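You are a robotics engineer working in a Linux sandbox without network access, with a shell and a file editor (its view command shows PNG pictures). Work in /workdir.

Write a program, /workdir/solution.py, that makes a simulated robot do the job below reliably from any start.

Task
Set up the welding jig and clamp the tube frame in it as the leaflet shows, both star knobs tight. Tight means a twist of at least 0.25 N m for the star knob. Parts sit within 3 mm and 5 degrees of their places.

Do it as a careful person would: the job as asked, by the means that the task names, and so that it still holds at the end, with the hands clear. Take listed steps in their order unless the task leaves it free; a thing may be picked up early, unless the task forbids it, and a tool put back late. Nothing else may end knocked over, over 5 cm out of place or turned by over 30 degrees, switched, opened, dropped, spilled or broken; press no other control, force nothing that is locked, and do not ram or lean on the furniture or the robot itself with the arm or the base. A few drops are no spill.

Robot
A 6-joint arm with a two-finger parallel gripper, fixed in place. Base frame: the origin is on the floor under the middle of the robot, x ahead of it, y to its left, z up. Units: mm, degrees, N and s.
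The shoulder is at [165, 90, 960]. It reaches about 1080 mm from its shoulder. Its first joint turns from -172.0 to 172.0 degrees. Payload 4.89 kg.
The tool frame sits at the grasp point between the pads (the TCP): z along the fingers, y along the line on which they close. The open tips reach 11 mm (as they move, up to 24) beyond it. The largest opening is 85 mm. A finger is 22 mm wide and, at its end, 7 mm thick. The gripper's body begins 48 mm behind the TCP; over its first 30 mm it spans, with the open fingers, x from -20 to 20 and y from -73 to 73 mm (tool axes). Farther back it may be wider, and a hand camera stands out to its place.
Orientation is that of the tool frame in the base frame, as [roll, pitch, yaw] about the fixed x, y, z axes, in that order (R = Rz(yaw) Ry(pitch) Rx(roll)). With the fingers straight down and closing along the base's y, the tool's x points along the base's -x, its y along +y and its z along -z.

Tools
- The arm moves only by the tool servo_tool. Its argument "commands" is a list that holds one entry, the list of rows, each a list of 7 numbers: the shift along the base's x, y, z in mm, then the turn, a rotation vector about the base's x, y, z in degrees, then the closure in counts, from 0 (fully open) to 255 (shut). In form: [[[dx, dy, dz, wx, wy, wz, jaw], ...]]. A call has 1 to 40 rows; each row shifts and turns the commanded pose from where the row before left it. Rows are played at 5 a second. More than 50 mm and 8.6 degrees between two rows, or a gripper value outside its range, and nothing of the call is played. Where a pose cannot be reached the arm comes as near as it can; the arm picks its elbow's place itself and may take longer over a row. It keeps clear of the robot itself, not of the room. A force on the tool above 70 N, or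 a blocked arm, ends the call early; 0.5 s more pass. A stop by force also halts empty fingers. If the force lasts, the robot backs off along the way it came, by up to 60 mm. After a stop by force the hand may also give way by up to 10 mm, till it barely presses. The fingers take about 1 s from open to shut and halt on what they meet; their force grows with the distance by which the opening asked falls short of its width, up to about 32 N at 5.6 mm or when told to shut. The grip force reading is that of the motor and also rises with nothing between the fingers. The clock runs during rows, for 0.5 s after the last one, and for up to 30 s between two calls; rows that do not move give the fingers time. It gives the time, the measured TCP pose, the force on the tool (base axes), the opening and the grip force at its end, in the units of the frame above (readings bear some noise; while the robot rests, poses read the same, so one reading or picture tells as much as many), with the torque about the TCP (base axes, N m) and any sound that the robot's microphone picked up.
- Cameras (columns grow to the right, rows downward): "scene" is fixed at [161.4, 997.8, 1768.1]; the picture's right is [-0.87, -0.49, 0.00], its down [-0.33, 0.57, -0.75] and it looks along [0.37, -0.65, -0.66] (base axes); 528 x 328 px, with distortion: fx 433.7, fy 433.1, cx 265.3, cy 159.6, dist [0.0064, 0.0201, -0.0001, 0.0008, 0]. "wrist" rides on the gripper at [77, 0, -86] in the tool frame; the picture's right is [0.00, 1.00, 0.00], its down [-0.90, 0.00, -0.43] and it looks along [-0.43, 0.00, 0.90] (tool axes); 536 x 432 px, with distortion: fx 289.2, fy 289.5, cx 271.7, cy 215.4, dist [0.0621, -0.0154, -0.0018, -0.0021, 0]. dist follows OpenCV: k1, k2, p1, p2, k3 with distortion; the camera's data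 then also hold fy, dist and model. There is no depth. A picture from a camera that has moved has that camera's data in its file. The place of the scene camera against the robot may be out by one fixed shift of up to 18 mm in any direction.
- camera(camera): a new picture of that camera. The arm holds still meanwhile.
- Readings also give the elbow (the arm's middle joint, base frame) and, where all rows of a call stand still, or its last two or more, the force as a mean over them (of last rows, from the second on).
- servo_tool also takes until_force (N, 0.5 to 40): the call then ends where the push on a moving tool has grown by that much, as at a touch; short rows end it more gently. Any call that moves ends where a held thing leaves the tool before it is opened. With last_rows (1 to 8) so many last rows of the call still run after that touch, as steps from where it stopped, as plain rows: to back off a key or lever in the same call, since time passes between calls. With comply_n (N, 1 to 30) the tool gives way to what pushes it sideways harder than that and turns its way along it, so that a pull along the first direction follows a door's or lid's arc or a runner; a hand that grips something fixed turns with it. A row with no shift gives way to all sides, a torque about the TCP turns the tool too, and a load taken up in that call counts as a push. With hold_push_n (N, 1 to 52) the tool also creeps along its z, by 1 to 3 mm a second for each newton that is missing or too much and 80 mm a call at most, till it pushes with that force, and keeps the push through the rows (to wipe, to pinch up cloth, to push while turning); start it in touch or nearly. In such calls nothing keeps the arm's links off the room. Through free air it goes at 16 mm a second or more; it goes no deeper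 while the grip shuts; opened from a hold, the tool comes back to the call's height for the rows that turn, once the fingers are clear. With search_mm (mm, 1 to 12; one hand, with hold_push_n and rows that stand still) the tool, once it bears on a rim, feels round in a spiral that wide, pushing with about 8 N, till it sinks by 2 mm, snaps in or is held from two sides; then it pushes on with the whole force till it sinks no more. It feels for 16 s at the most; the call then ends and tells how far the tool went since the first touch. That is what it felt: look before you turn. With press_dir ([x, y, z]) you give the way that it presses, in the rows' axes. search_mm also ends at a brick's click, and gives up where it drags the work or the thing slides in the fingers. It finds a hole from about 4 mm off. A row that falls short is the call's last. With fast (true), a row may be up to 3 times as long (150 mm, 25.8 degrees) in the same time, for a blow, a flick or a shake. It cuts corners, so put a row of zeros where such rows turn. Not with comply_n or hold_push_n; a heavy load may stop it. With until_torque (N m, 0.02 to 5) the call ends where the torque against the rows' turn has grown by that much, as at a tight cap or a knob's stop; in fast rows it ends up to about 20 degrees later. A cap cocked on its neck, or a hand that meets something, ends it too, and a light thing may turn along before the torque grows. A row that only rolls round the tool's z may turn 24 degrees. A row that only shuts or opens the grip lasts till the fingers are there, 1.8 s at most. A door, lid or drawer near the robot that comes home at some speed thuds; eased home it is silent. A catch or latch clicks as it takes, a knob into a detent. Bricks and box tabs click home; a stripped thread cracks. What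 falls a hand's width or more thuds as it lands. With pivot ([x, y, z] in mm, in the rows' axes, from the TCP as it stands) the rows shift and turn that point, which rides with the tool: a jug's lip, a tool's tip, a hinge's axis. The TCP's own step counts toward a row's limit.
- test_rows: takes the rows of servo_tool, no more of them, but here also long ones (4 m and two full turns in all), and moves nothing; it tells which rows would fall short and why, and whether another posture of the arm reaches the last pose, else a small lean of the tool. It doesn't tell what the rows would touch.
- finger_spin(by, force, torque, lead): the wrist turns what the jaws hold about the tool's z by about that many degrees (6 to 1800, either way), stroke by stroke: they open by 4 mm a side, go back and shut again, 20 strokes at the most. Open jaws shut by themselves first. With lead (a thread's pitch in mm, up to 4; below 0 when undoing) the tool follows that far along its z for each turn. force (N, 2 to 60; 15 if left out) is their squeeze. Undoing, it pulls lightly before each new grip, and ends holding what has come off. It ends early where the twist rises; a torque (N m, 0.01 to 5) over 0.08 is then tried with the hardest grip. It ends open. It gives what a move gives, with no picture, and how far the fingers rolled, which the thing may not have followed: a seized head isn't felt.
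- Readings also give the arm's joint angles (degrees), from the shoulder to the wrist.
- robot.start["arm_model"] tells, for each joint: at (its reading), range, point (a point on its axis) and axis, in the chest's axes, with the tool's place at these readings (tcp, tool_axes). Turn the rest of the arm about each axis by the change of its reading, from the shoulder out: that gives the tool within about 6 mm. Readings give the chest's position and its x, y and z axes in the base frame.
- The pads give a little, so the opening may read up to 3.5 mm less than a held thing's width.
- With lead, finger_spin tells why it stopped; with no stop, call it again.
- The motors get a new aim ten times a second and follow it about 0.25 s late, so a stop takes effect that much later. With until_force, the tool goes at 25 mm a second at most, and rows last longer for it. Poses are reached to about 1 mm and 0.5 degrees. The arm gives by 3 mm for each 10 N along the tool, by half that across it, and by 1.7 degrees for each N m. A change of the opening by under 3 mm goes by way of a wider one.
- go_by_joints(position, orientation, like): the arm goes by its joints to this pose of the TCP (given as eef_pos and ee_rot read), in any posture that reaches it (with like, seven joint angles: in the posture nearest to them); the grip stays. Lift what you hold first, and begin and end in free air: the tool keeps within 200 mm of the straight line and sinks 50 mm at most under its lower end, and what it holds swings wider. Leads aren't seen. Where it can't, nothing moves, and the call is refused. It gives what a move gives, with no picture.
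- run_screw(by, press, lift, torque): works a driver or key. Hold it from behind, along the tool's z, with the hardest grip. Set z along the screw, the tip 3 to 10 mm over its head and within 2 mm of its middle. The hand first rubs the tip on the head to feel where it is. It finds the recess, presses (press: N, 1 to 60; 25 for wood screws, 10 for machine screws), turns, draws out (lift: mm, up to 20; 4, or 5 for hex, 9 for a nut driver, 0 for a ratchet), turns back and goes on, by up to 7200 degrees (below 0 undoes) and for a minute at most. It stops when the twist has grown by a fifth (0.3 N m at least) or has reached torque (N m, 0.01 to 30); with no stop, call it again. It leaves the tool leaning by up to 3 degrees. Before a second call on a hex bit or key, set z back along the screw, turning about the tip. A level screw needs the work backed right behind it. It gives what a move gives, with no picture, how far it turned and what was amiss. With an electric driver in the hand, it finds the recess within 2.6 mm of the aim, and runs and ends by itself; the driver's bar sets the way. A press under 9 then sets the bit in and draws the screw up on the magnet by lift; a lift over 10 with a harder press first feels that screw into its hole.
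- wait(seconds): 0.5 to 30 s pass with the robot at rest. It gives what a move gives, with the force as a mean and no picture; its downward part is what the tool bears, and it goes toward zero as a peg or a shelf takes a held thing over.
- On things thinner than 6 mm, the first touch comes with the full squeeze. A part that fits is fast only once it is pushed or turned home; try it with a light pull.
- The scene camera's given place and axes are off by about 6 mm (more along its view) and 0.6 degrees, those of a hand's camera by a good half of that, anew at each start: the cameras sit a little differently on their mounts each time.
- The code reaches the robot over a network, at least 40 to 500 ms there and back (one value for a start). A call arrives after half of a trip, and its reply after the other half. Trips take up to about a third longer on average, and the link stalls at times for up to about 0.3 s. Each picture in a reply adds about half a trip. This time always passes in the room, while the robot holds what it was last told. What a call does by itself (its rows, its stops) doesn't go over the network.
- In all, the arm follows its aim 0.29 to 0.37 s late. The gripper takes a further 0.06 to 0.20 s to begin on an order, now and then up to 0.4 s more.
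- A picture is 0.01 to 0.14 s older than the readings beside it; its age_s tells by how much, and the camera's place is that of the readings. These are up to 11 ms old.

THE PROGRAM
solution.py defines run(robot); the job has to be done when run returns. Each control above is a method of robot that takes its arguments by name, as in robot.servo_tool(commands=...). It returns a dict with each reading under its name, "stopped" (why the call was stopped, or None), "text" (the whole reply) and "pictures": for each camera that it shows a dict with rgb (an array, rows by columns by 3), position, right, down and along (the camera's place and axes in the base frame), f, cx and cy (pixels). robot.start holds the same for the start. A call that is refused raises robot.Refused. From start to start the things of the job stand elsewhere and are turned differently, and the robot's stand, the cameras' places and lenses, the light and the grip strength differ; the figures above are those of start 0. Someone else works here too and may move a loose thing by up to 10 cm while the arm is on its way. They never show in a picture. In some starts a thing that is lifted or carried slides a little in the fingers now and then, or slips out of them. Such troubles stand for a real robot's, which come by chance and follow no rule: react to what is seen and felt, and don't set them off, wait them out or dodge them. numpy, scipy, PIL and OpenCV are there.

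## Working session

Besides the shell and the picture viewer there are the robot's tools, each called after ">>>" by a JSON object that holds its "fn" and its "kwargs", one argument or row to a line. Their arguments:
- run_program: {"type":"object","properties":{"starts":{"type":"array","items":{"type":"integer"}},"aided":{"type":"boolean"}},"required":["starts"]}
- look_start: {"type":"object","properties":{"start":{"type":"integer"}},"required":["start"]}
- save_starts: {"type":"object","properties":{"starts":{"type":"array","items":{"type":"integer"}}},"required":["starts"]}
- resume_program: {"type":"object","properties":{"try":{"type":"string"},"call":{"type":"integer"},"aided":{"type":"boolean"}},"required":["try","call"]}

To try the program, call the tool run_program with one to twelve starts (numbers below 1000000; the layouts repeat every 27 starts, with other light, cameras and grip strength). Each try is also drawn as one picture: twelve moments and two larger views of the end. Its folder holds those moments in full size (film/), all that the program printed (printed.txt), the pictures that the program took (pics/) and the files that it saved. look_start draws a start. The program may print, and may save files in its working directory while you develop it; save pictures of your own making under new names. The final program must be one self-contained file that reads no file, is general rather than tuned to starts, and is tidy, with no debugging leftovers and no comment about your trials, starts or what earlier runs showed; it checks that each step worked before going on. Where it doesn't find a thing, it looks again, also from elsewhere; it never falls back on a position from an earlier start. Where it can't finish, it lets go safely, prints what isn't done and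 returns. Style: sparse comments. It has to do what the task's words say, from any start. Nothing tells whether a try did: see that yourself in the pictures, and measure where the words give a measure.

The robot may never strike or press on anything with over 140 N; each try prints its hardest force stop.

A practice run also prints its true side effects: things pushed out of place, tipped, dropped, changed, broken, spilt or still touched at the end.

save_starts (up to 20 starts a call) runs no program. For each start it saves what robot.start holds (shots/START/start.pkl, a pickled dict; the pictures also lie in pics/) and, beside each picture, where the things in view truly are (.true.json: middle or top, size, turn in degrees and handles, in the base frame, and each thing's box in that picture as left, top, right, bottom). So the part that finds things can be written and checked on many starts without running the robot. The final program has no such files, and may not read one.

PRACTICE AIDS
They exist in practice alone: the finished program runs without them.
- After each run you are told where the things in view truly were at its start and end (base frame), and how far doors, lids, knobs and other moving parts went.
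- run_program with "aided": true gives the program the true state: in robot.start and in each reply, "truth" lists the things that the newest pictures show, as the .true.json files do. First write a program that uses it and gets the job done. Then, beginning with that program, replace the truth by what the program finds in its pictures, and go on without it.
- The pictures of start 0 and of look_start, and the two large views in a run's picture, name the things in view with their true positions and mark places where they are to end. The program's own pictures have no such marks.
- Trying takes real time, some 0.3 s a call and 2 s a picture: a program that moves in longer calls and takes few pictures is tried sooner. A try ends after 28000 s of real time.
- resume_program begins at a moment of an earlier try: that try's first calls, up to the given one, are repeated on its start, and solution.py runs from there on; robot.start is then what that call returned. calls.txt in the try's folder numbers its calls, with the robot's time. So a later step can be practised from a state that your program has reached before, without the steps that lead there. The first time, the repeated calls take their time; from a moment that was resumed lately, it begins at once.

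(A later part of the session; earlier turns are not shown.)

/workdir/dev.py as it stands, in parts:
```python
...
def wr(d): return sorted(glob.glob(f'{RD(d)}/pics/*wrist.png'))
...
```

```bash
cd /workdir && cat src/d_find.py
```

```text
def chroma(rgb):
    smooth = cv2.GaussianBlur(rgb, (0, 0), 0.7) + 4.0
    return np.log(smooth[..., [0, 2]] / smooth[..., 1:2])


def wood_tone(view, guess=(0.24, -0.33), spread=0.2):
    """The bench top's chroma in this picture."""
    tones, tone = chroma(view.rgb)[view.clear > 0][::5], np.array(guess)
    for width in (spread, 0.08):
        near = np.abs(tones - tone).max(1) < width
        if near.sum() > 1500:
            tone = np.median(tones[near], 0)
    return tone


def colour_evidence(view, wood):
    """For each colour, a map that is positive where the picture has that colour."""
    red, blue = np.moveaxis(chroma(view.rgb) - wood_tone(view, wood, 0.08), 2, 0)
    grey = (blue * -wood[1] - red * wood[0]) / (wood @ wood)
    maps = {"brass": np.minimum((-blue - 0.25) / 0.15, (0.5 - red) / 0.15),
            "red": (red - 0.45) / 0.25,
            "steel": np.minimum((grey - 0.3) / 0.2, (1.65 - grey) / 0.2),
            "blue": (grey - 1.6) / 0.3}
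    brown = (grey < 0.45) & (maps["brass"] < 0) & (maps["red"] < 0)
    shade = np.log(cv2.GaussianBlur(view.rgb[..., 1], (0, 0), 0.7) + 4.0)
    rusty = (2.0 * (red + blue) - 0.8 * (shade - np.median(shade[brown] if brown.any() else shade))).astype(np.float32)
    plain = cv2.erode(brown * view.clear, np.ones((5, 5))).astype(np.float32)
    filled = cv2.blur(rusty * plain, (61, 61)) / (cv2.blur(plain, (61, 61)) + 1e-3)
    around = cv2.medianBlur(np.clip(np.where(plain > 0, rusty, filled) * 80 + 100, 0, 255).astype(np.uint8), 81)
    rusty -= (around - 100.0) / 80
    maps["rust"] = np.where(brown | ((rusty > 1.0) & (grey < 0.9) & (red < 0.45)), (rusty - 0.25) / 0.15, -1)
    maps["brown"] = np.minimum(np.where(brown, 1.0, -1.0), (red + 0.06) / 0.04)
    maps["knob"] = np.maximum.reduce([maps["red"], maps["steel"], (rusty - 0.6) / 0.3])
    return {name: values.astype(np.float32) for name, values in maps.items()}


def twisted(pose, about, twist):
    """The pose shifted by twist[:3] and turned about a point by the rotation vector twist[3:] (degrees)."""
    spin = Rotation.from_rotvec(twist[3:], degrees=True).as_matrix()
    return Pose(about + spin @ (pose.p - about) + twist[:3], spin @ pose.R)


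def align(thing, views, freedoms, measure, reaches, stiffness=0.05, contour=Thing.outline):
    """Moves the thing along these twists till its outline lies on the edges that measure() finds."""
    freedoms, total = np.array(freedoms, float), np.zeros(len(freedoms))
    for reach in reaches:
        slopes, offsets, weights = [], [], []
        for view in views:
            points, pixels, normals = contour(thing, view)
            offset, weight = measure(view, points, pixels, normals, reach)
            moves = freedoms[:, None, :3] + np.cross(np.radians(freedoms[:, None, 3:]), points - thing.centre)
            slopes.append(np.sum((view.project(points + 0.1 * moves) - pixels) * normals, 2).T * 10)
            offsets.append(offset)
            weights.append(weight)
        slopes, offsets, weights = np.vstack(slopes), np.concatenate(offsets), np.concatenate(weights)
        step = np.zeros(len(freedoms))
        for scale in (reach, reach / 2, reach / 4, reach / 4):
            trust = weights / (1 + ((offsets - slopes @ step) / scale) ** 2)
            step = np.linalg.solve(slopes.T * trust @ slopes + np.eye(len(step)) * stiffness,
                                   slopes.T * trust @ offsets - stiffness * total)
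        total += step
        thing.pose = twisted(thing.pose, thing.centre, step @ freedoms)
    return total


def sharp_edges(view, points, pixels, normals, reach):
    offset, strength = view.edges(pixels, normals, reach)
    return offset, np.clip(strength / (0.1 * view.sample(view.rgb, pixels).mean(1) + 2) - 0.3, 0, 1)


def resting_freedoms(thing):
    """The ways in which a thing that rests on a level surface can move and look different."""
    round_from_above = not thing.kind.period and abs(thing.pose.R[2, 2]) > 0.98
    return np.eye(6)[[0, 1] if round_from_above else [0, 1, 5]]


class Finder:
    """Explains the coloured patches in a set of pictures by known shapes."""

    def __init__(self, bench, views, known=()):
        self.bench, self.views = bench, views
        self.maps = {view: bench.evidence(view) for view in views}
        for thing in known:
            self.explain(thing)

    def explain(self, thing):
        for view in self.showing(thing):
            covered = cv2.dilate(view.draw(thing.blocks()), np.ones((5, 5))) > 0
            for values in self.maps[view].values():
                values[covered] = 0

    def showing(self, thing):
        return [view for view in self.views if view.frames(thing.pose(thing.kind.cloud[::23])).any()]

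    def visible(self, view, points):
        return ~np.any([fixed.hides(view.pose.p, points) for fixed in self.bench.solids], 0)

    def transitions(self, colour):
        def measure(view, points, pixels, normals, reach):
            steps = np.arange(-reach - 2.0, reach + 2.01, 0.5)
            values = view.sample(self.maps[view][colour], pixels[:, None] + normals[:, None] * steps[None, :, None])
            drop = -ndimage.gaussian_filter1d(values, 2.0, axis=1, order=1)
            best = 4 + np.argmax((drop * np.exp(-0.3 * (steps / reach) ** 2))[:, 4:-4], 1)
            rows = np.arange(len(pixels))
            inner, outer = values[rows, best - 4], values[rows, best + 4]
            window = np.maximum(drop[rows[:, None], best[:, None] + np.arange(-3, 4)], 1e-6) ** 2
            offset = steps[best] + 0.5 * (window @ np.arange(-3, 4)) / window.sum(1)
            return offset, np.clip(np.minimum(inner, -outer) * 2, 0, 1) * self.visible(view, points)
        return measure

    def judge(self, thing):
        """How well the outline fits (0 to 1), how much of it the best view shows, and the area it explains."""
        good = counted = shown = gain = 0.0
        for view in self.showing(thing):
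            values = self.maps[view][thing.kind.colour]
            points, pixels, normals = thing.outline(view)
            inner, outer = view.sample(values, pixels - 1.8 * normals), view.sample(values, pixels + 2.2 * normals)
            known = (np.abs(inner) > 0.01) & (np.abs(outer) > 0.01) & self.visible(view, points)
            crisp = sharp_edges(view, points, pixels, normals, 2.0)[1] > 0.2 if thing.kind is BARREL else True
            good += np.sum(known & (inner > 0) & (outer < 0) & crisp)
            counted += known.sum()
            shown = max(shown, known.mean())
            core = thing.pose(thing.kind.core)
            gain += np.mean(view.sample(values, view.project(core)) * self.visible(view, core)) * view.draw(thing.blocks()).sum()
        return good / max(counted, 1), shown, gain

    def guess(self, view, pixel, kind, rest, floor, sunk):
        """The pose of this kind, in this rest on this level, that best covers the patch round the pixel."""
        points = kind.core @ rest.T
        lift = floor - sunk - (kind.corners @ rest[2]).min()
        span = kind.high - kind.low
        long_side = np.argmax(span) if kind.period else 2
        along = np.linspace(-0.45, 0.45, int(span[long_side] / 7) + 2)
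        spine = (kind.middle + np.outer(along, span * np.eye(3)[long_side])) @ rest.T
        period = kind.period if rest[2, 2] > 0.98 else 360.0 if kind.period or rest[2, 2] > -0.98 else 0.0
        yaws = np.arange(0, max(period, 1), 4.0 if span.max() > 100 else 15.0)
        spins = Rotation.from_rotvec(np.outer(yaws, UP), degrees=True).as_matrix()
        hits = view.on_level(np.tile(pixel, (len(spine), 1)), lift + spine[:, 2])
        origins = hits[None] - np.einsum("yij,sj->ysi", spins, spine)
        above = points[:, 2] + lift >= floor
        clouds = (origins[:, :, None] + np.einsum("yij,pj->ypi", spins, points)[:, None]).reshape(-1, len(points), 3)
        cover = lambda v, which: v.sample(self.maps[v][kind.colour], v.project(clouds[which])) * above
        leaders = np.argsort(-cover(view, slice(None)).sum(1))[:120]
        votes = np.hstack([cover(v, leaders) for v in self.views if v is view or v.frames(clouds[leaders[0]]).any()])
        best = np.argmax(votes.sum(1))
        yaw, place = np.unravel_index(leaders[best], origins.shape[:2])
        return Thing(kind, Pose(origins[yaw, place], spins[yaw] @ rest), votes[best].sum() / (np.abs(votes[best]).sum() + 1))

    def fit(self, thing, reaches=(10, 6, 4, 2.5)):
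        views = self.showing(thing)
        if views:
            align(thing, views, resting_freedoms(thing), self.transitions(thing.kind.colour), reaches)
        thing.quality, shown, gain = self.judge(thing)
        return gain * thing.quality ** 2 if thing.quality > 0.6 and shown > 0.4 else 0.0

    def identify(self, view, pixel, radius, kinds, thorough):
        """The thing that best explains the patch of this radius (mm) round the pixel, or None."""
        best, best_worth = None, 0.0
        for kind in kinds:
            sides = np.sort(kind.high - kind.low)
            if not 0.22 * sides[0] < radius < 1.2 * sides[1] or view.sample(self.maps[view][kind.colour], [pixel])[0] <= 0:
                continue
            floors = self.bench.floors(view, pixel)
            rests = kind.rests[kind is BARREL:] if thorough else kind.rests[:2 if kind in (STOP, LOCATOR) else 1]
            ways = list(itertools.product(rests, floors, [0.0]))
            if kind in (STOP, LOCATOR):
                ways += [(kind.rests[0], floor, SHANK) for floor in floors[1:]]
            for rest, floor, sunk in ways:
                thing = self.guess(view, pixel, kind, rest, floor, sunk)
                if thing.quality < 0.15 or not self.bench.bears(thing, floor):
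                    continue
                flip = Thing(kind, twisted(thing.pose, thing.centre, 180.0 * np.eye(6)[5]))
                for thing in [thing, flip] if kind.period == 360 or abs(rest[2, 2]) < 0.5 else [thing]:
                    worth = self.fit(thing) * (1.0 if thing.upright else 0.85)
                    if worth > best_worth:
                        best, best_worth = thing, worth
        return best

    def patches(self, colours):
        """(radius in mm, view, pixel, colour) of the middles of all patches, the well seen ones first."""
        found = []
        for view, colour in itertools.product(self.views, colours):
            mask = cv2.morphologyEx((self.maps[view][colour] > 0).astype(np.uint8), cv2.MORPH_CLOSE, np.ones((3, 3)))
            depth = cv2.distanceTransform(np.pad(mask, 1), cv2.DIST_L2, 5)[1:-1, 1:-1]
            peaks = np.argwhere((depth == ndimage.maximum_filter(depth, 15)) & (depth > 2.4))
            taken = []
            for row, column in peaks:
                if all(np.hypot(row - r, column - c) > 12 for r, c in taken):
                    taken.append((row, column))
                    pixel = np.array([column, row], float)
                    distance = np.linalg.norm(view.on_level([pixel], self.bench.table + 15)[0] - view.pose.p)
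                    found.append((depth[row, column] * distance / view.focal[0], distance, view, pixel, colour))
        return sorted(found, key=lambda patch: -patch[0] / patch[1])

    def ring_score(self, view, centres):
        """How clearly each centre is a dark bore in a lighter brown ring."""
        shade = np.log(view.rgb.mean(2) + 4.0)
        around = view.project(centres[:, None] + ring(9.0, 0, 12))
        inside = view.sample(shade, view.project(centres[:, None] + ring(3.5, 0, 6))).mean(1)
        brown = np.mean(view.sample(self.maps[view]["brown"], around) > 0, 1) > 0.7
        seen = np.all(view.sees(around), 1)
        return np.where(brown & seen, view.sample(shade, around).min(1) - inside, 0)

    def standing_barrels(self, patches):
        """Barrels on end differ little from the wood, so they are known by their bore."""
        barrels = []
        for _, _, view, pixel, colour in patches:
            for floor in self.bench.floors(view, pixel) if colour == "rust" else ():
                centres = view.on_level([pixel], floor + 22) + box(*[np.arange(-12, 12.1, 1.5)] * 2, (0,))
                score = self.ring_score(view, centres)
                barrel = Thing(BARREL, Pose(centres[np.argmax(score)] - 22 * UP), 1.0)
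                if score.max() > 0.3 and self.bench.bears(barrel, floor):
                    top = barrel.pose(22 * UP) + box(*[np.arange(-3, 3.1, 1.5)] * 2, (0,))
                    scores = {v: self.ring_score(v, top).max() for v in self.showing(barrel)}
                    if max(scores.values(), default=0) > 0.6:
                        views = [v for v in scores if scores[v] > 0.3]
                        align(barrel, views, resting_freedoms(barrel), sharp_edges, (3, 2), contour=Thing.rims)
                        barrels.append(barrel)
                        self.explain(barrel)
        return barrels

    def confirm(self, thing):
        """Refits a thing that was seen before; False if the pictures show that it is no longer there."""
        if thing.kind is BARREL and thing.upright:
            top = thing.pose(22 * UP) + box(*[np.arange(-4, 4.1, 1.0)] * 2, (0,))
            views = [v for v in self.views if self.visible(v, thing.pose(ring(14, 22))).all()
                     and np.all(v.sample(self.maps[v]["brown"], v.project(thing.pose(ring(14, 22)))) != 0)]
            good = [v for v in views if self.ring_score(v, top).max() > 0.25]
            if good:
                thing.pose = Pose(top[np.argmax(self.ring_score(good[-1], top))] - 22 * UP)
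                align(thing, good, resting_freedoms(thing), sharp_edges, (3, 2), contour=Thing.rims)
            return bool(good) or not views
        trial = Thing(thing.kind, thing.pose)
        if self.judge(trial)[1] < 0.5:
            return True
        if self.fit(trial, (5, 3, 2)) > 0 and self.judge(trial)[1] > 0.8:
            thing.pose = trial.pose
        return trial.quality > 0.4

    def find(self, kinds, thorough=False):
        patches = self.patches({kind.colour for kind in kinds} - {"knob"})
        things = self.standing_barrels(patches) if BARREL in kinds else []
        for radius, _, view, pixel, colour in sorted(patches, key=lambda patch: patch[4] == "rust"):
            if view.sample(self.maps[view][colour], [pixel])[0] > 0 and (thorough or colour != "rust"):
                thing = self.identify(view, pixel, radius, [k for k in kinds if k.colour == colour or k is KNOB], thorough)
                if thing:
                    things.append(thing)
                    self.explain(thing)
        return things
```

```bash
cd /workdir && cat src/m_arm.py src/n_plan.py exp_survey.py t9.py
```

```text
class Arm:
    """Moves the tool, keeps track of its pose and takes pictures."""

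    ROLL_LIMIT = 168.0

    def __init__(self, robot):
        self.robot = robot
        self.mount = np.zeros(6)
        self.bias = np.zeros(3)
        self.jaw = 0.0
        self.note(robot.start)
        self.aim = self.pose
        model = robot.start["arm_model"]
        base, shoulder, _, elbow, wrist1, wrist2, wrist3 = np.array(model["point"], float)
        side, along = np.array(model["axis"][1], float), np.array(model["tool_axes"][2], float)
        span = lambda v: np.linalg.norm(v - side * (v @ side))
        self.base = base + robot.start["chest position"]
        self.links = span(elbow - shoulder), span(wrist1 - elbow)
        self.side_offset = (wrist2 - base) @ side
        self.hand_length = (model["tcp"] - wrist2) @ along
        self.wrist_length = np.linalg.norm(wrist3 - wrist2 - along * ((wrist3 - wrist2) @ along))

    def note(self, reply):
        self.reply = reply
        self.pose = Pose(np.array(reply["eef_pos"], float) + self.bias,
                         Rotation.from_euler("xyz", reply["ee_rot"], degrees=True).as_matrix())
        self.opening = float(reply["opening"])
        self.force = np.array(reply.get("mean force") or reply["force"], float)
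        return reply

    def wrist(self, p, along):
        """For a tool at p pointing along: the fifth joint's axis, the wrist's place from the shoulder, the side axis."""
        centre = p - self.hand_length * along - self.base
        radius = max(np.hypot(*centre[:2]), self.side_offset + 1)
        side = level(heading(centre) - np.degrees(np.arcsin(self.side_offset / radius)) + 90)
        axis = unit(cross(along, side))
        return axis, centre - self.wrist_length * axis - self.side_offset * side, side

    def roll(self, pose):
        """The last joint's angle at this pose."""
        axis = self.wrist(pose.p, pose.R[:, 2])[0]
        return np.degrees(np.arctan2(axis @ pose.R[:, 1], -axis @ pose.R[:, 0]))

    def stretch(self, pose):
        """The share of its full length to which the arm is stretched at this pose."""
        return np.linalg.norm(self.wrist(pose.p, pose.R[:, 2])[1]) / sum(self.links)

    def reaches(self, pose, limit=0.99):
        _, wrist, side = self.wrist(pose.p, pose.R[:, 2])
        outward = cross(side, UP) @ wrist
        return (self.stretch(pose) < limit and outward > 220 and abs(side @ pose.R[:, 2]) < 0.85
                and abs(self.roll(pose)) < self.ROLL_LIMIT)

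    def path(self, start, goal, step=45.0, swing=8.0):
        """Poses from start to goal: straight in space, with the last joint turning evenly within its range."""
        rolls = self.roll(start), self.roll(goal)

        def at(t):
            p = start.p + t * (goal.p - start.p)
            along = unit((1 - t) * start.R[:, 2] + t * goal.R[:, 2])
            x = turn(along, rolls[0] + t * (rolls[1] - rolls[0])) @ -self.wrist(p, along)[0]
            return Pose(p, np.c_[x, cross(along, x), along])

        probes = [at(t) for t in np.linspace(0, 1, 9)]
        angle = 8 * max(np.linalg.norm(turn_between(a.R, b.R)) for a, b in zip(probes, probes[1:]))
        count = int(max(np.linalg.norm(goal.p - start.p) / step, angle / swing)) + 1
        return [at((i + 1) / count) for i in range(count)]

    def play(self, poses, rest=0, **options):
        """Runs through these poses; returns why the arm stopped early, or None."""
        poses = list(poses) + [poses[-1]] * rest
        for first in range(0, len(poses), 40):
            chunk = poses[first:first + 40]
            rows = [np.r_[b.p - a.p, turn_between(a.R, b.R), self.jaw].tolist()
                    for a, b in zip([self.aim] + chunk, chunk)]
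            reply = self.note(self.robot.servo_tool(commands=[rows], **options))
            if not reply["stopped"] and not options and np.linalg.norm(self.pose.p - chunk[-1].p) > 3:
                self.note(self.robot.wait(seconds=1.0))
            if reply["stopped"] or np.linalg.norm(self.pose.p - chunk[-1].p) > 6:
                self.aim = self.pose
                return reply["stopped"] or "fell short"
            half_turn = Rotation.from_rotvec(turn_between(chunk[-1].R, self.pose.R) / 2, degrees=True)
            self.aim = Pose((chunk[-1].p + self.pose.p) / 2, half_turn.as_matrix() @ chunk[-1].R)
        return None

    def route(self, goals, step=45.0):
        poses = [self.aim]
        for goal in goals:
            poses += self.path(poses[-1], goal, step)
        return poses[1:]

    def move(self, *goals, step=45.0, **options):
        return self.play(self.route(goals, step), **options)

    def settle(self, goal, within=0.3):
        """Corrects the small error that a move leaves."""
        for _ in range(4):
            if np.linalg.norm((goal.p - self.pose.p)[:2]) < within and np.linalg.norm(turn_between(goal.R, self.pose.R)) < 0.3:
                break
            self.aim = self.pose
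            self.move(goal, rest=1)
        self.aim = self.pose

    def set_opening(self, width):
        self.jaw = float(np.clip((85.2 - width) / 0.337, 0, 255))

    def fingers(self, width):
        """Opens or shuts the fingers with the arm at rest."""
        self.set_opening(width)
        self.note(self.robot.servo_tool(commands=[[[0.0] * 6 + [self.jaw]] * 2]))

    def look(self):
        picture = self.robot.camera(camera="wrist")["pictures"]["wrist"]
        return View(picture, self.mount, self.opening)

    def facing(self, point):
        return heading(np.asarray(point) - self.base)


def camera_pose(target, distance, yaw, pitch):
    """Tool pose that puts target a little above the picture's middle, seen at pitch degrees from straight down."""
    axes = tool_axes(yaw, pitch + 10 - CAMERA_LEAN)
    sight = level(yaw) * np.sin(np.radians(pitch)) - UP * np.cos(np.radians(pitch))
    return Pose(target - distance * sight - axes @ CAMERA_AT, axes)


# For each kind: the width between the pads, the height of the gripped spot, and how far the tips pass that spot.
HOLDS = {STOP: (24.8, 38, 12), LOCATOR: (11.4, 56.5, 9.5), BARREL: (23, 15, 7), WASHER: (24, 6, 4.5), KNOB: (37, 20, 9),
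         CLAMP: (25, 7, 5.5), LONG_TUBE: (25, 14, 10), SHORT_TUBE: (25, 14, 10)}
HAND_BACK = [box((20, 105), (-30, 30), (-140, -68)), lathe((46, -78), (46, -190)), lathe((75, -190), (75, -310))]


@dataclass
class Grip:
    """A way to hold a part: the tool's pose in the part's frame, and what speaks against it."""
    tool: Pose
    width: float
    cost: float


@functools.cache
def grips(kind, rough):
    """Ways to hold this kind, best first. Rough ones only serve to bring it nearer or to stand it up."""
    width, height, depth = HOLDS[kind]
    long = kind.high[0] > 50
    shifts = (0, -4, 4) if not long else np.arange(-1, 1.1, 1 / 3) * kind.high[0] * (0.7 if rough else 0.3)
    leans = (0,) if kind is KNOB and not rough else np.arange(-60, 61, 7.5)
    ways = []
    for lean, shift, less, flip, side in itertools.product(
            leans, shifts, np.arange(0, depth + 2, 2.5), (0, 180) if kind.period == 360 else (0,),
            (0, -8, 8, -16, 16) if long and rough else (0,)):
        axes = tool_axes(flip, lean) @ turn(X, side)
        spot = np.array([shift, 0, height])
        cost = abs(lean) / 7.5 + abs(shift) / (12 if long else 8) + less / 2 + abs(side) / 2
        ways.append(Grip(Pose(spot - axes[:, 2] * (tip_reach(width) - depth + less), axes), width, cost))
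    return sorted(ways, key=lambda grip: grip.cost)


@functools.cache
def symmetries(kind, step=15):
    """Motions of the part that leave its shape in place."""
    spins = [turn(UP, yaw) for yaw in np.arange(0, 360, kind.period or step)]
    flips = [np.eye(3)] if kind in (STOP, LOCATOR, KNOB) else [np.eye(3), turn(Y, 180)]
    return [Pose(kind.middle - flip @ spin @ kind.middle, flip @ spin) for flip in flips for spin in spins]


@functools.cache
def hand(opening):
    return Kind("hand", None, hand_blocks(opening) + HAND_BACK, spacing=100.0)


@dataclass
class Plan:
    """Where the tool takes a part and where it leaves it."""
    grip: Grip
    pick: Pose
    put: Pose
    open_to_pick: float
    open_to_leave: float
    cost: float


class Planner:
    """Chooses grips and ways that keep the hand clear of everything else."""

    def __init__(self, arm, bench):
        self.arm, self.bench = arm, bench
        side = [box(np.arange(-300, 561, 30), (y,), np.arange(0, 300, 30)) for y in (-730, 730)]
        self.walls = bench.jig(np.vstack(side + [box((560,), np.arange(-720, 721, 30), np.arange(0, 500, 30))]))

    def obstacles(self, near, without=None):
        points = np.vstack([thing.cloud() for thing in self.bench.things() if thing is not without] + [self.walls])
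        offset = points - near
        reach = np.where(offset[:, 2] < -40, 0, 150 + 1.5 * np.maximum(offset[:, 2], 0))
        return points[np.hypot(offset[:, 0], offset[:, 1]) < reach]

    def standoff(self, tool, back=90.0):
        """The pose from which the tool comes in along its fingers."""
        return tool.moved(-back * tool.R[:, 2])

    def stance(self, tool, width, points, play):
        """(cost, opening) of the hand at this pose, or None. play lists how much wider the fingers may open."""
        shut = Thing(hand(width), tool)
        if shut.bottom < self.bench.table + 1.0 or not self.arm.reaches(tool) or not self.arm.reaches(self.standoff(tool)):
            return None
        tight = shut.gap(points)
        if tight < 0.8:
            return None
        options = []
        for i, wider in enumerate(play):
            opened = Thing(hand(width + wider), tool)
            room = min(tight, opened.gap(points))
            if room > 0.8 and opened.bottom > self.bench.table + 0.5:
                options.append((i + max(5 - room, 0) ** 2 / 3 + max(10 - room, 0) / 10, width + wider))
            if room > tight - 1:
                break
        if not options:
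            return None
        cost, opening = min(options)
        return cost + (self.arm.roll(tool) / 130) ** 2 + max(self.arm.stretch(tool) - 0.96, 0) * 70, opening

    def best_stance(self, grip, poses, points, play):
        tools = [pose @ grip.tool for pose in poses if abs(pose.R[2, 1]) < 0.1]
        best = None
        for tool in sorted((tool for tool in tools if tool.R[2, 2] < -0.45), key=lambda tool: abs(self.arm.roll(tool))):
            if best and best[0] < (self.arm.roll(tool) / 130) ** 2 + 0.3:
                break
            stance = self.stance(tool, grip.width, points, play)
            if stance and (best is None or stance[0] < best[0]):
                best = stance + (tool,)
        return best

    def plan(self, thing, goal, rough=False, limit=np.inf):
        """The best way to bring this thing to the goal pose in one grip, or None."""
        kind = thing.kind
        starts = [thing.pose @ s for s in symmetries(kind)]
        if kind is KNOB and rough:
            starts = [thing.pose @ s for s in symmetries(STOP)]
        ends = [goal @ s for s in symmetries(STOP if kind is KNOB else kind)]
        here, there = self.obstacles(thing.centre, thing), self.obstacles(goal.p, thing)
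        best = None
        for grip in grips(kind, rough):
            if grip.cost > (best.cost - 1.0 if best else limit):
                break
            pick = self.best_stance(grip, starts, here, (14, 10, 7))
            put = pick and self.best_stance(grip, ends, there, (8, 5))
            if put and (best is None or grip.cost + pick[0] + put[0] < best.cost):
                best = Plan(grip, pick[2], put[2], pick[1], put[1], grip.cost + pick[0] + put[0])
        return best

    def raised(self, tool, held):
        """This pose lifted till hand and load pass over the parts, and drawn in where that is out of reach."""
        points = np.vstack([hand(30).corners] + (held.blocks() if held else []))
        tool = tool.moved(UP * max(self.bench.jig.p[2] + 90 - tool(points)[:, 2].min(), 0))
        for _ in range(12):
            if not self.arm.reaches(tool):
                tool = tool.moved(-10 * level(self.arm.facing(tool.p)))
        return tool

    def way(self, goal, held=None):
        """Poses that lead to goal over the parts and past the leaflet. held is the load in the tool's frame."""
        start, end = self.raised(self.arm.aim, held), self.raised(goal, held)
        tall = np.vstack([self.bench.leaflet.cloud(), self.walls])
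        detours = [[]]
        for pull in (60, 130, 200):
            back = -pull * self.bench.jig.R[:, 0]
            first, last = start.moved(back), end.moved(back)
            detours += [[first], [last], [first, last]]

        def room(goals):
            poses = self.arm.route(goals)
            if not all(self.arm.reaches(pose, 0.998) for pose in poses):
                return -1.0
            return min(min(Thing(hand(85), pose).gap(tall, 25), Thing(held.kind, pose @ held.pose).gap(tall, 25) if held else 25)
                       for pose in poses)

        options = [[start] + detour + [end, goal] for detour in detours]
        enough = min(room([start]), 25.0) - 1
        return next((goals for goals in options if room(goals) > enough), None) or max(options, key=room)

def run(robot):
    import pickle
    arm=Arm(robot); log={'truth':[], 'tags':[], 'diff':[]}
    cam=robot.camera
    def look(tag):
        r=cam(camera='wrist'); log['truth'].append(r.get('truth')); log['tags'].append(tag)
        v=View(r['pictures']['wrist'],arm.mount,arm.opening)
        log['diff'].append(np.r_[v.tool.p-arm.pose.p,turn_between(arm.pose.R,v.tool.R)])
        return v
    def go(p):
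        s=arm.move(p)
        if s: print('stop',s,p.p.round(),arm.stretch(p),arm.roll(p)); arm.move(p)
    z=772.
    for az in (0,40,-40):
        go(Pose(arm.base*[1,1,0]+600*level(az)+1150*UP,tool_axes(az)))
        f=find_plate(look('over'),z)
        if f: break
    for i in range(3):
        jig=f[0]; yaw=heading(jig.R[:,0])
        go(camera_pose(jig.p,370,yaw,8))
        v=look('plate'); f=find_plate(v,jig.p[2])
        if f[2]: break
    jig=f[0]; views=[v]; yaw=heading(jig.R[:,0]); face=arm.facing(jig.p)
    for x,y,dy,pitch,d in ((60,-110,-140,10,220),(0,-110,-70,45,235),(-70,0,0,5,200),(0,110,70,45,235),(60,110,140,10,220),(60,0,0,50,380)):
        go(camera_pose(jig([x,y,0]),d,face-10+dy,pitch)); views.append(look('cal'))
    jig,arm.mount,n,e=calibrate(views,jig,arm.mount); yaw=heading(jig.R[:,0])
    print(jig.p.round(2),round(yaw,2),arm.mount.round(2),n,round(e,3))
    log['jig']=(jig.p,yaw); log['mount']=arm.mount
    go(Pose(jig([50,0,270]),tool_axes(yaw,30))); look('leaf')
    for x,y in ((150,0),(130,260),(130,500),(-90,480),(-90,240),(-130,0),(-100,-240),(-100,-480),(130,-500),(130,-260)):
        t=jig([x,y,-32])
        for pitch in ((12,18,24,30,36,42,48,54) if x>0 else (8,14,20,26,32)):
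            p=camera_pose(t,390,yaw+wrap(arm.facing(t)-yaw)*0.5,pitch)
            if arm.reaches(p) and jig.inverse()(p.p)[0]<150: break
        go(p); look('survey')
    pickle.dump(log,open('log.pkl','wb'))
from dev import *
import sys
class FR:
    def __init__(s): s.start=pickle.load(open('shots/0/start.pkl','rb'))
for d in (sys.argv[1:] or SURV):
    jig,V,L=survey(d); B=Bench(jig,wood_tone(V[-9]))
    B.leaflet=Thing(LEAFLET,Pose(*pickle.load(open(f'tmp/leaf_{d}.pkl','rb'))))
    B.rack=Thing(RACK,jig@Pose(np.array([-104,-320,-32.]))); B.solids.append(B.rack); f=f'tmp/loose_{d}.pkl'
    try: B.loose=[Thing(KINDS[k],Pose(p,R)) for k,p,R in pickle.load(open(f,'rb'))]
    except Exception:
        t=time.time(); B.observe(V[-10:]); print('found',len(B.loose),time.time()-t); pickle.dump([(KINDS.index(t.kind),t.pose.p,t.pose.R) for t in B.loose],open(f,'wb'))
    arm=Arm(FR()); P=Planner(arm,B); out=[]; t0=time.time()
    for kind,pl in PLACES.items():
        for place in pl:
            goal=jig@place
            c=sorted([t for t in B.loose if t.kind is kind],key=lambda t:np.linalg.norm(t.centre-arm.base))[:1]; c=[(P.plan(t,goal,limit=10),t) for t in c]; ok=[x for x in c if x[0]]
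            if ok: p,t=min(ok,key=lambda x:x[0].cost); out.append(f'{kind.name[:5]}:{p.cost:.1f}'+(f'(g{p.grip.cost:.1f} o{p.open_to_pick-p.grip.width:.0f},{p.open_to_leave-p.grip.width:.0f})' if p.cost>3 else ''))
            else:
                t=c[0][1]; p=P.plan(t,jig@Pose(np.array([-100,400,-32.]),turn(UP,90)),True); out.append(f'{kind.name[:5]}:NONE{t.centre.round()}'+(f' rough {p.cost:.1f} {p.pick.R[:,2].round(2)}' if p else ''))
            B.loose.remove(t); B.mounted.append(Thing(kind,goal))
    print(d,' '.join(out),round(time.time()-t0))
```

View /workdir/start0/pics/000_scene.png

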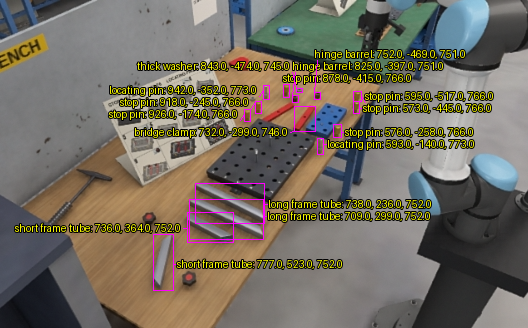

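```bash
cd /workdir && ls data/010_start7/pics | head -30; ls runs; cat sheet.py; python - <<'E'
from dev import *
f=wr('010_start7')[-11]; im=cv2.imread(f); cv2.imwrite('tmp/a.png',cv2.resize(im,None,fx=2.4,fy=2.4,interpolation=cv2.INTER_CUBIC))
E
cat shots/0/pics/*scene*.true.json | head -c 1500
```

```text
000_scene.json
000_scene.png
000_wrist.json
000_wrist.png
002_wrist.json
002_wrist.png
004_wrist.json
004_wrist.png
007_wrist.json
007_wrist.png
010_wrist.json
010_wrist.png
012_wrist.json
012_wrist.png
015_wrist.json
015_wrist.png
017_wrist.json
017_wrist.png
020_wrist.json
020_wrist.png
022_wrist.json
022_wrist.png
025_wrist.json
025_wrist.png
028_wrist.json
028_wrist.png
030_wrist.json
030_wrist.png
032_wrist.json
032_wrist.png
002_start1
004_start0
005_start0
006_start0
007_start0
007_start27
007_start54
007_start81
008_start5
008_start7
009_start1
009_start12
009_start13
009_start15
009_start17
009_start21
009_start22
009_start26
009_start4
009_start6
010_start12
010_start13
010_start17
010_start21
010_start22
010_start4
010_start5
010_start7
import sys,cv2,numpy as np,glob
def sheet(fs,out,cols=3,sc=1.15,rot=False):
    ims=[]
    for f in fs:
        im=cv2.imread(f) if isinstance(f,str) else f
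        if rot: im=im[::-1,::-1].copy()
        im=cv2.resize(im,None,fx=sc,fy=sc,interpolation=cv2.INTER_CUBIC)
        if isinstance(f,str): cv2.putText(im,f.split('/')[-1],(4,14),0,.5,(0,255,255),1)
        ims.append(im)
    h=max(i.shape[0] for i in ims);w=max(i.shape[1] for i in ims)
    ims=[cv2.copyMakeBorder(i,0,h-i.shape[0],0,w-i.shape[1],0) for i in ims]
    while len(ims)%cols: ims.append(np.zeros_like(ims[0]))
    cv2.imwrite(out,np.vstack([np.hstack(ims[r:r+cols]) for r in range(0,len(ims),cols)]))
if __name__=='__main__':
    d,a,b=sys.argv[1],int(sys.argv[2]),int(sys.argv[3])
    fs=sorted(glob.glob(d+'/pics/*wrist.png'))[a:b]
    sheet(fs,'tmp/a.png',int(sys.argv[4]) if len(sys.argv)>4 else 3,float(sys.argv[5]) if len(sys.argv)>5 else 1.15)
{"time_s": 0.0, "things": [{"name": "stop pin", "centre": [918.0, -245.0, 766.0], "size": [25.0, 25.0, 52.0], "yaw": -56.0, "tilt": 0, "foot_top_z": [740.0, 792.0], "box": [255, 101, 261, 113]}, {"name": "stop pin", "centre": [576.0, -258.0, 766.0], "size": [25.0, 25.0, 52.0], "yaw": 142.0, "tilt": 0, "foot_top_z": [740.0, 792.0], "box": [333, 124, 341, 137]}, {"name": "stop pin", "centre": [595.0, -517.0, 766.0], "size": [25.0, 25.0, 52.0], "yaw": -72.0, "tilt": 0, "foot_top_z": [740.0, 792.0], "box": [353, 91, 361, 101]}, {"name": "stop pin", "centre": [926.0, -174.0, 766.0], "size": [25.0, 25.0, 52.0], "yaw": 36.0, "tilt": 0, "foot_top_z": [740.0, 792.0], "box": [244, 109, 250, 121]}, {"name": "stop pin", "centre": [878.0, -415.0, 766.0], "size": [25.0, 25.0, 52.0], "yaw": 169.0, "tilt": 0, "foot_top_z": [740.0, 792.0], "box": [283, 84, 289, 97]}, {"name": "stop pin", "centre": [573.0, -445.0, 766.0], "size": [25.0, 25.0, 52.0], "yaw": -100.0, "tilt": 0, "foot_top_z": [740.0, 792.0], "box": [353, 101, 359, 113]}, {"name":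 "long frame tube", "centre": [738.0, 236.0, 752.0], "size": [274.0, 25.0, 25.0], "yaw": -3.0, "tilt": 0, "foot_top_z": [740.0, 765.0], "box": [195, 183, 264, 223]}, {"name": "short frame tube", "centre": [736.0, 364.0, 752.0], "size": [174.0, 25.0, 25.0], "yaw": 178.0, "tilt": 0, "foot_top_z": [740.0, 765.0], "box": [187, 212, 233, 242]}, {"name": "locating pin", "centre": [593.0, -140.0, 773.0], "size": [22.0, 22.0, 66.0], "yaw": 41.0, "tilt": 0, "foot_t
```

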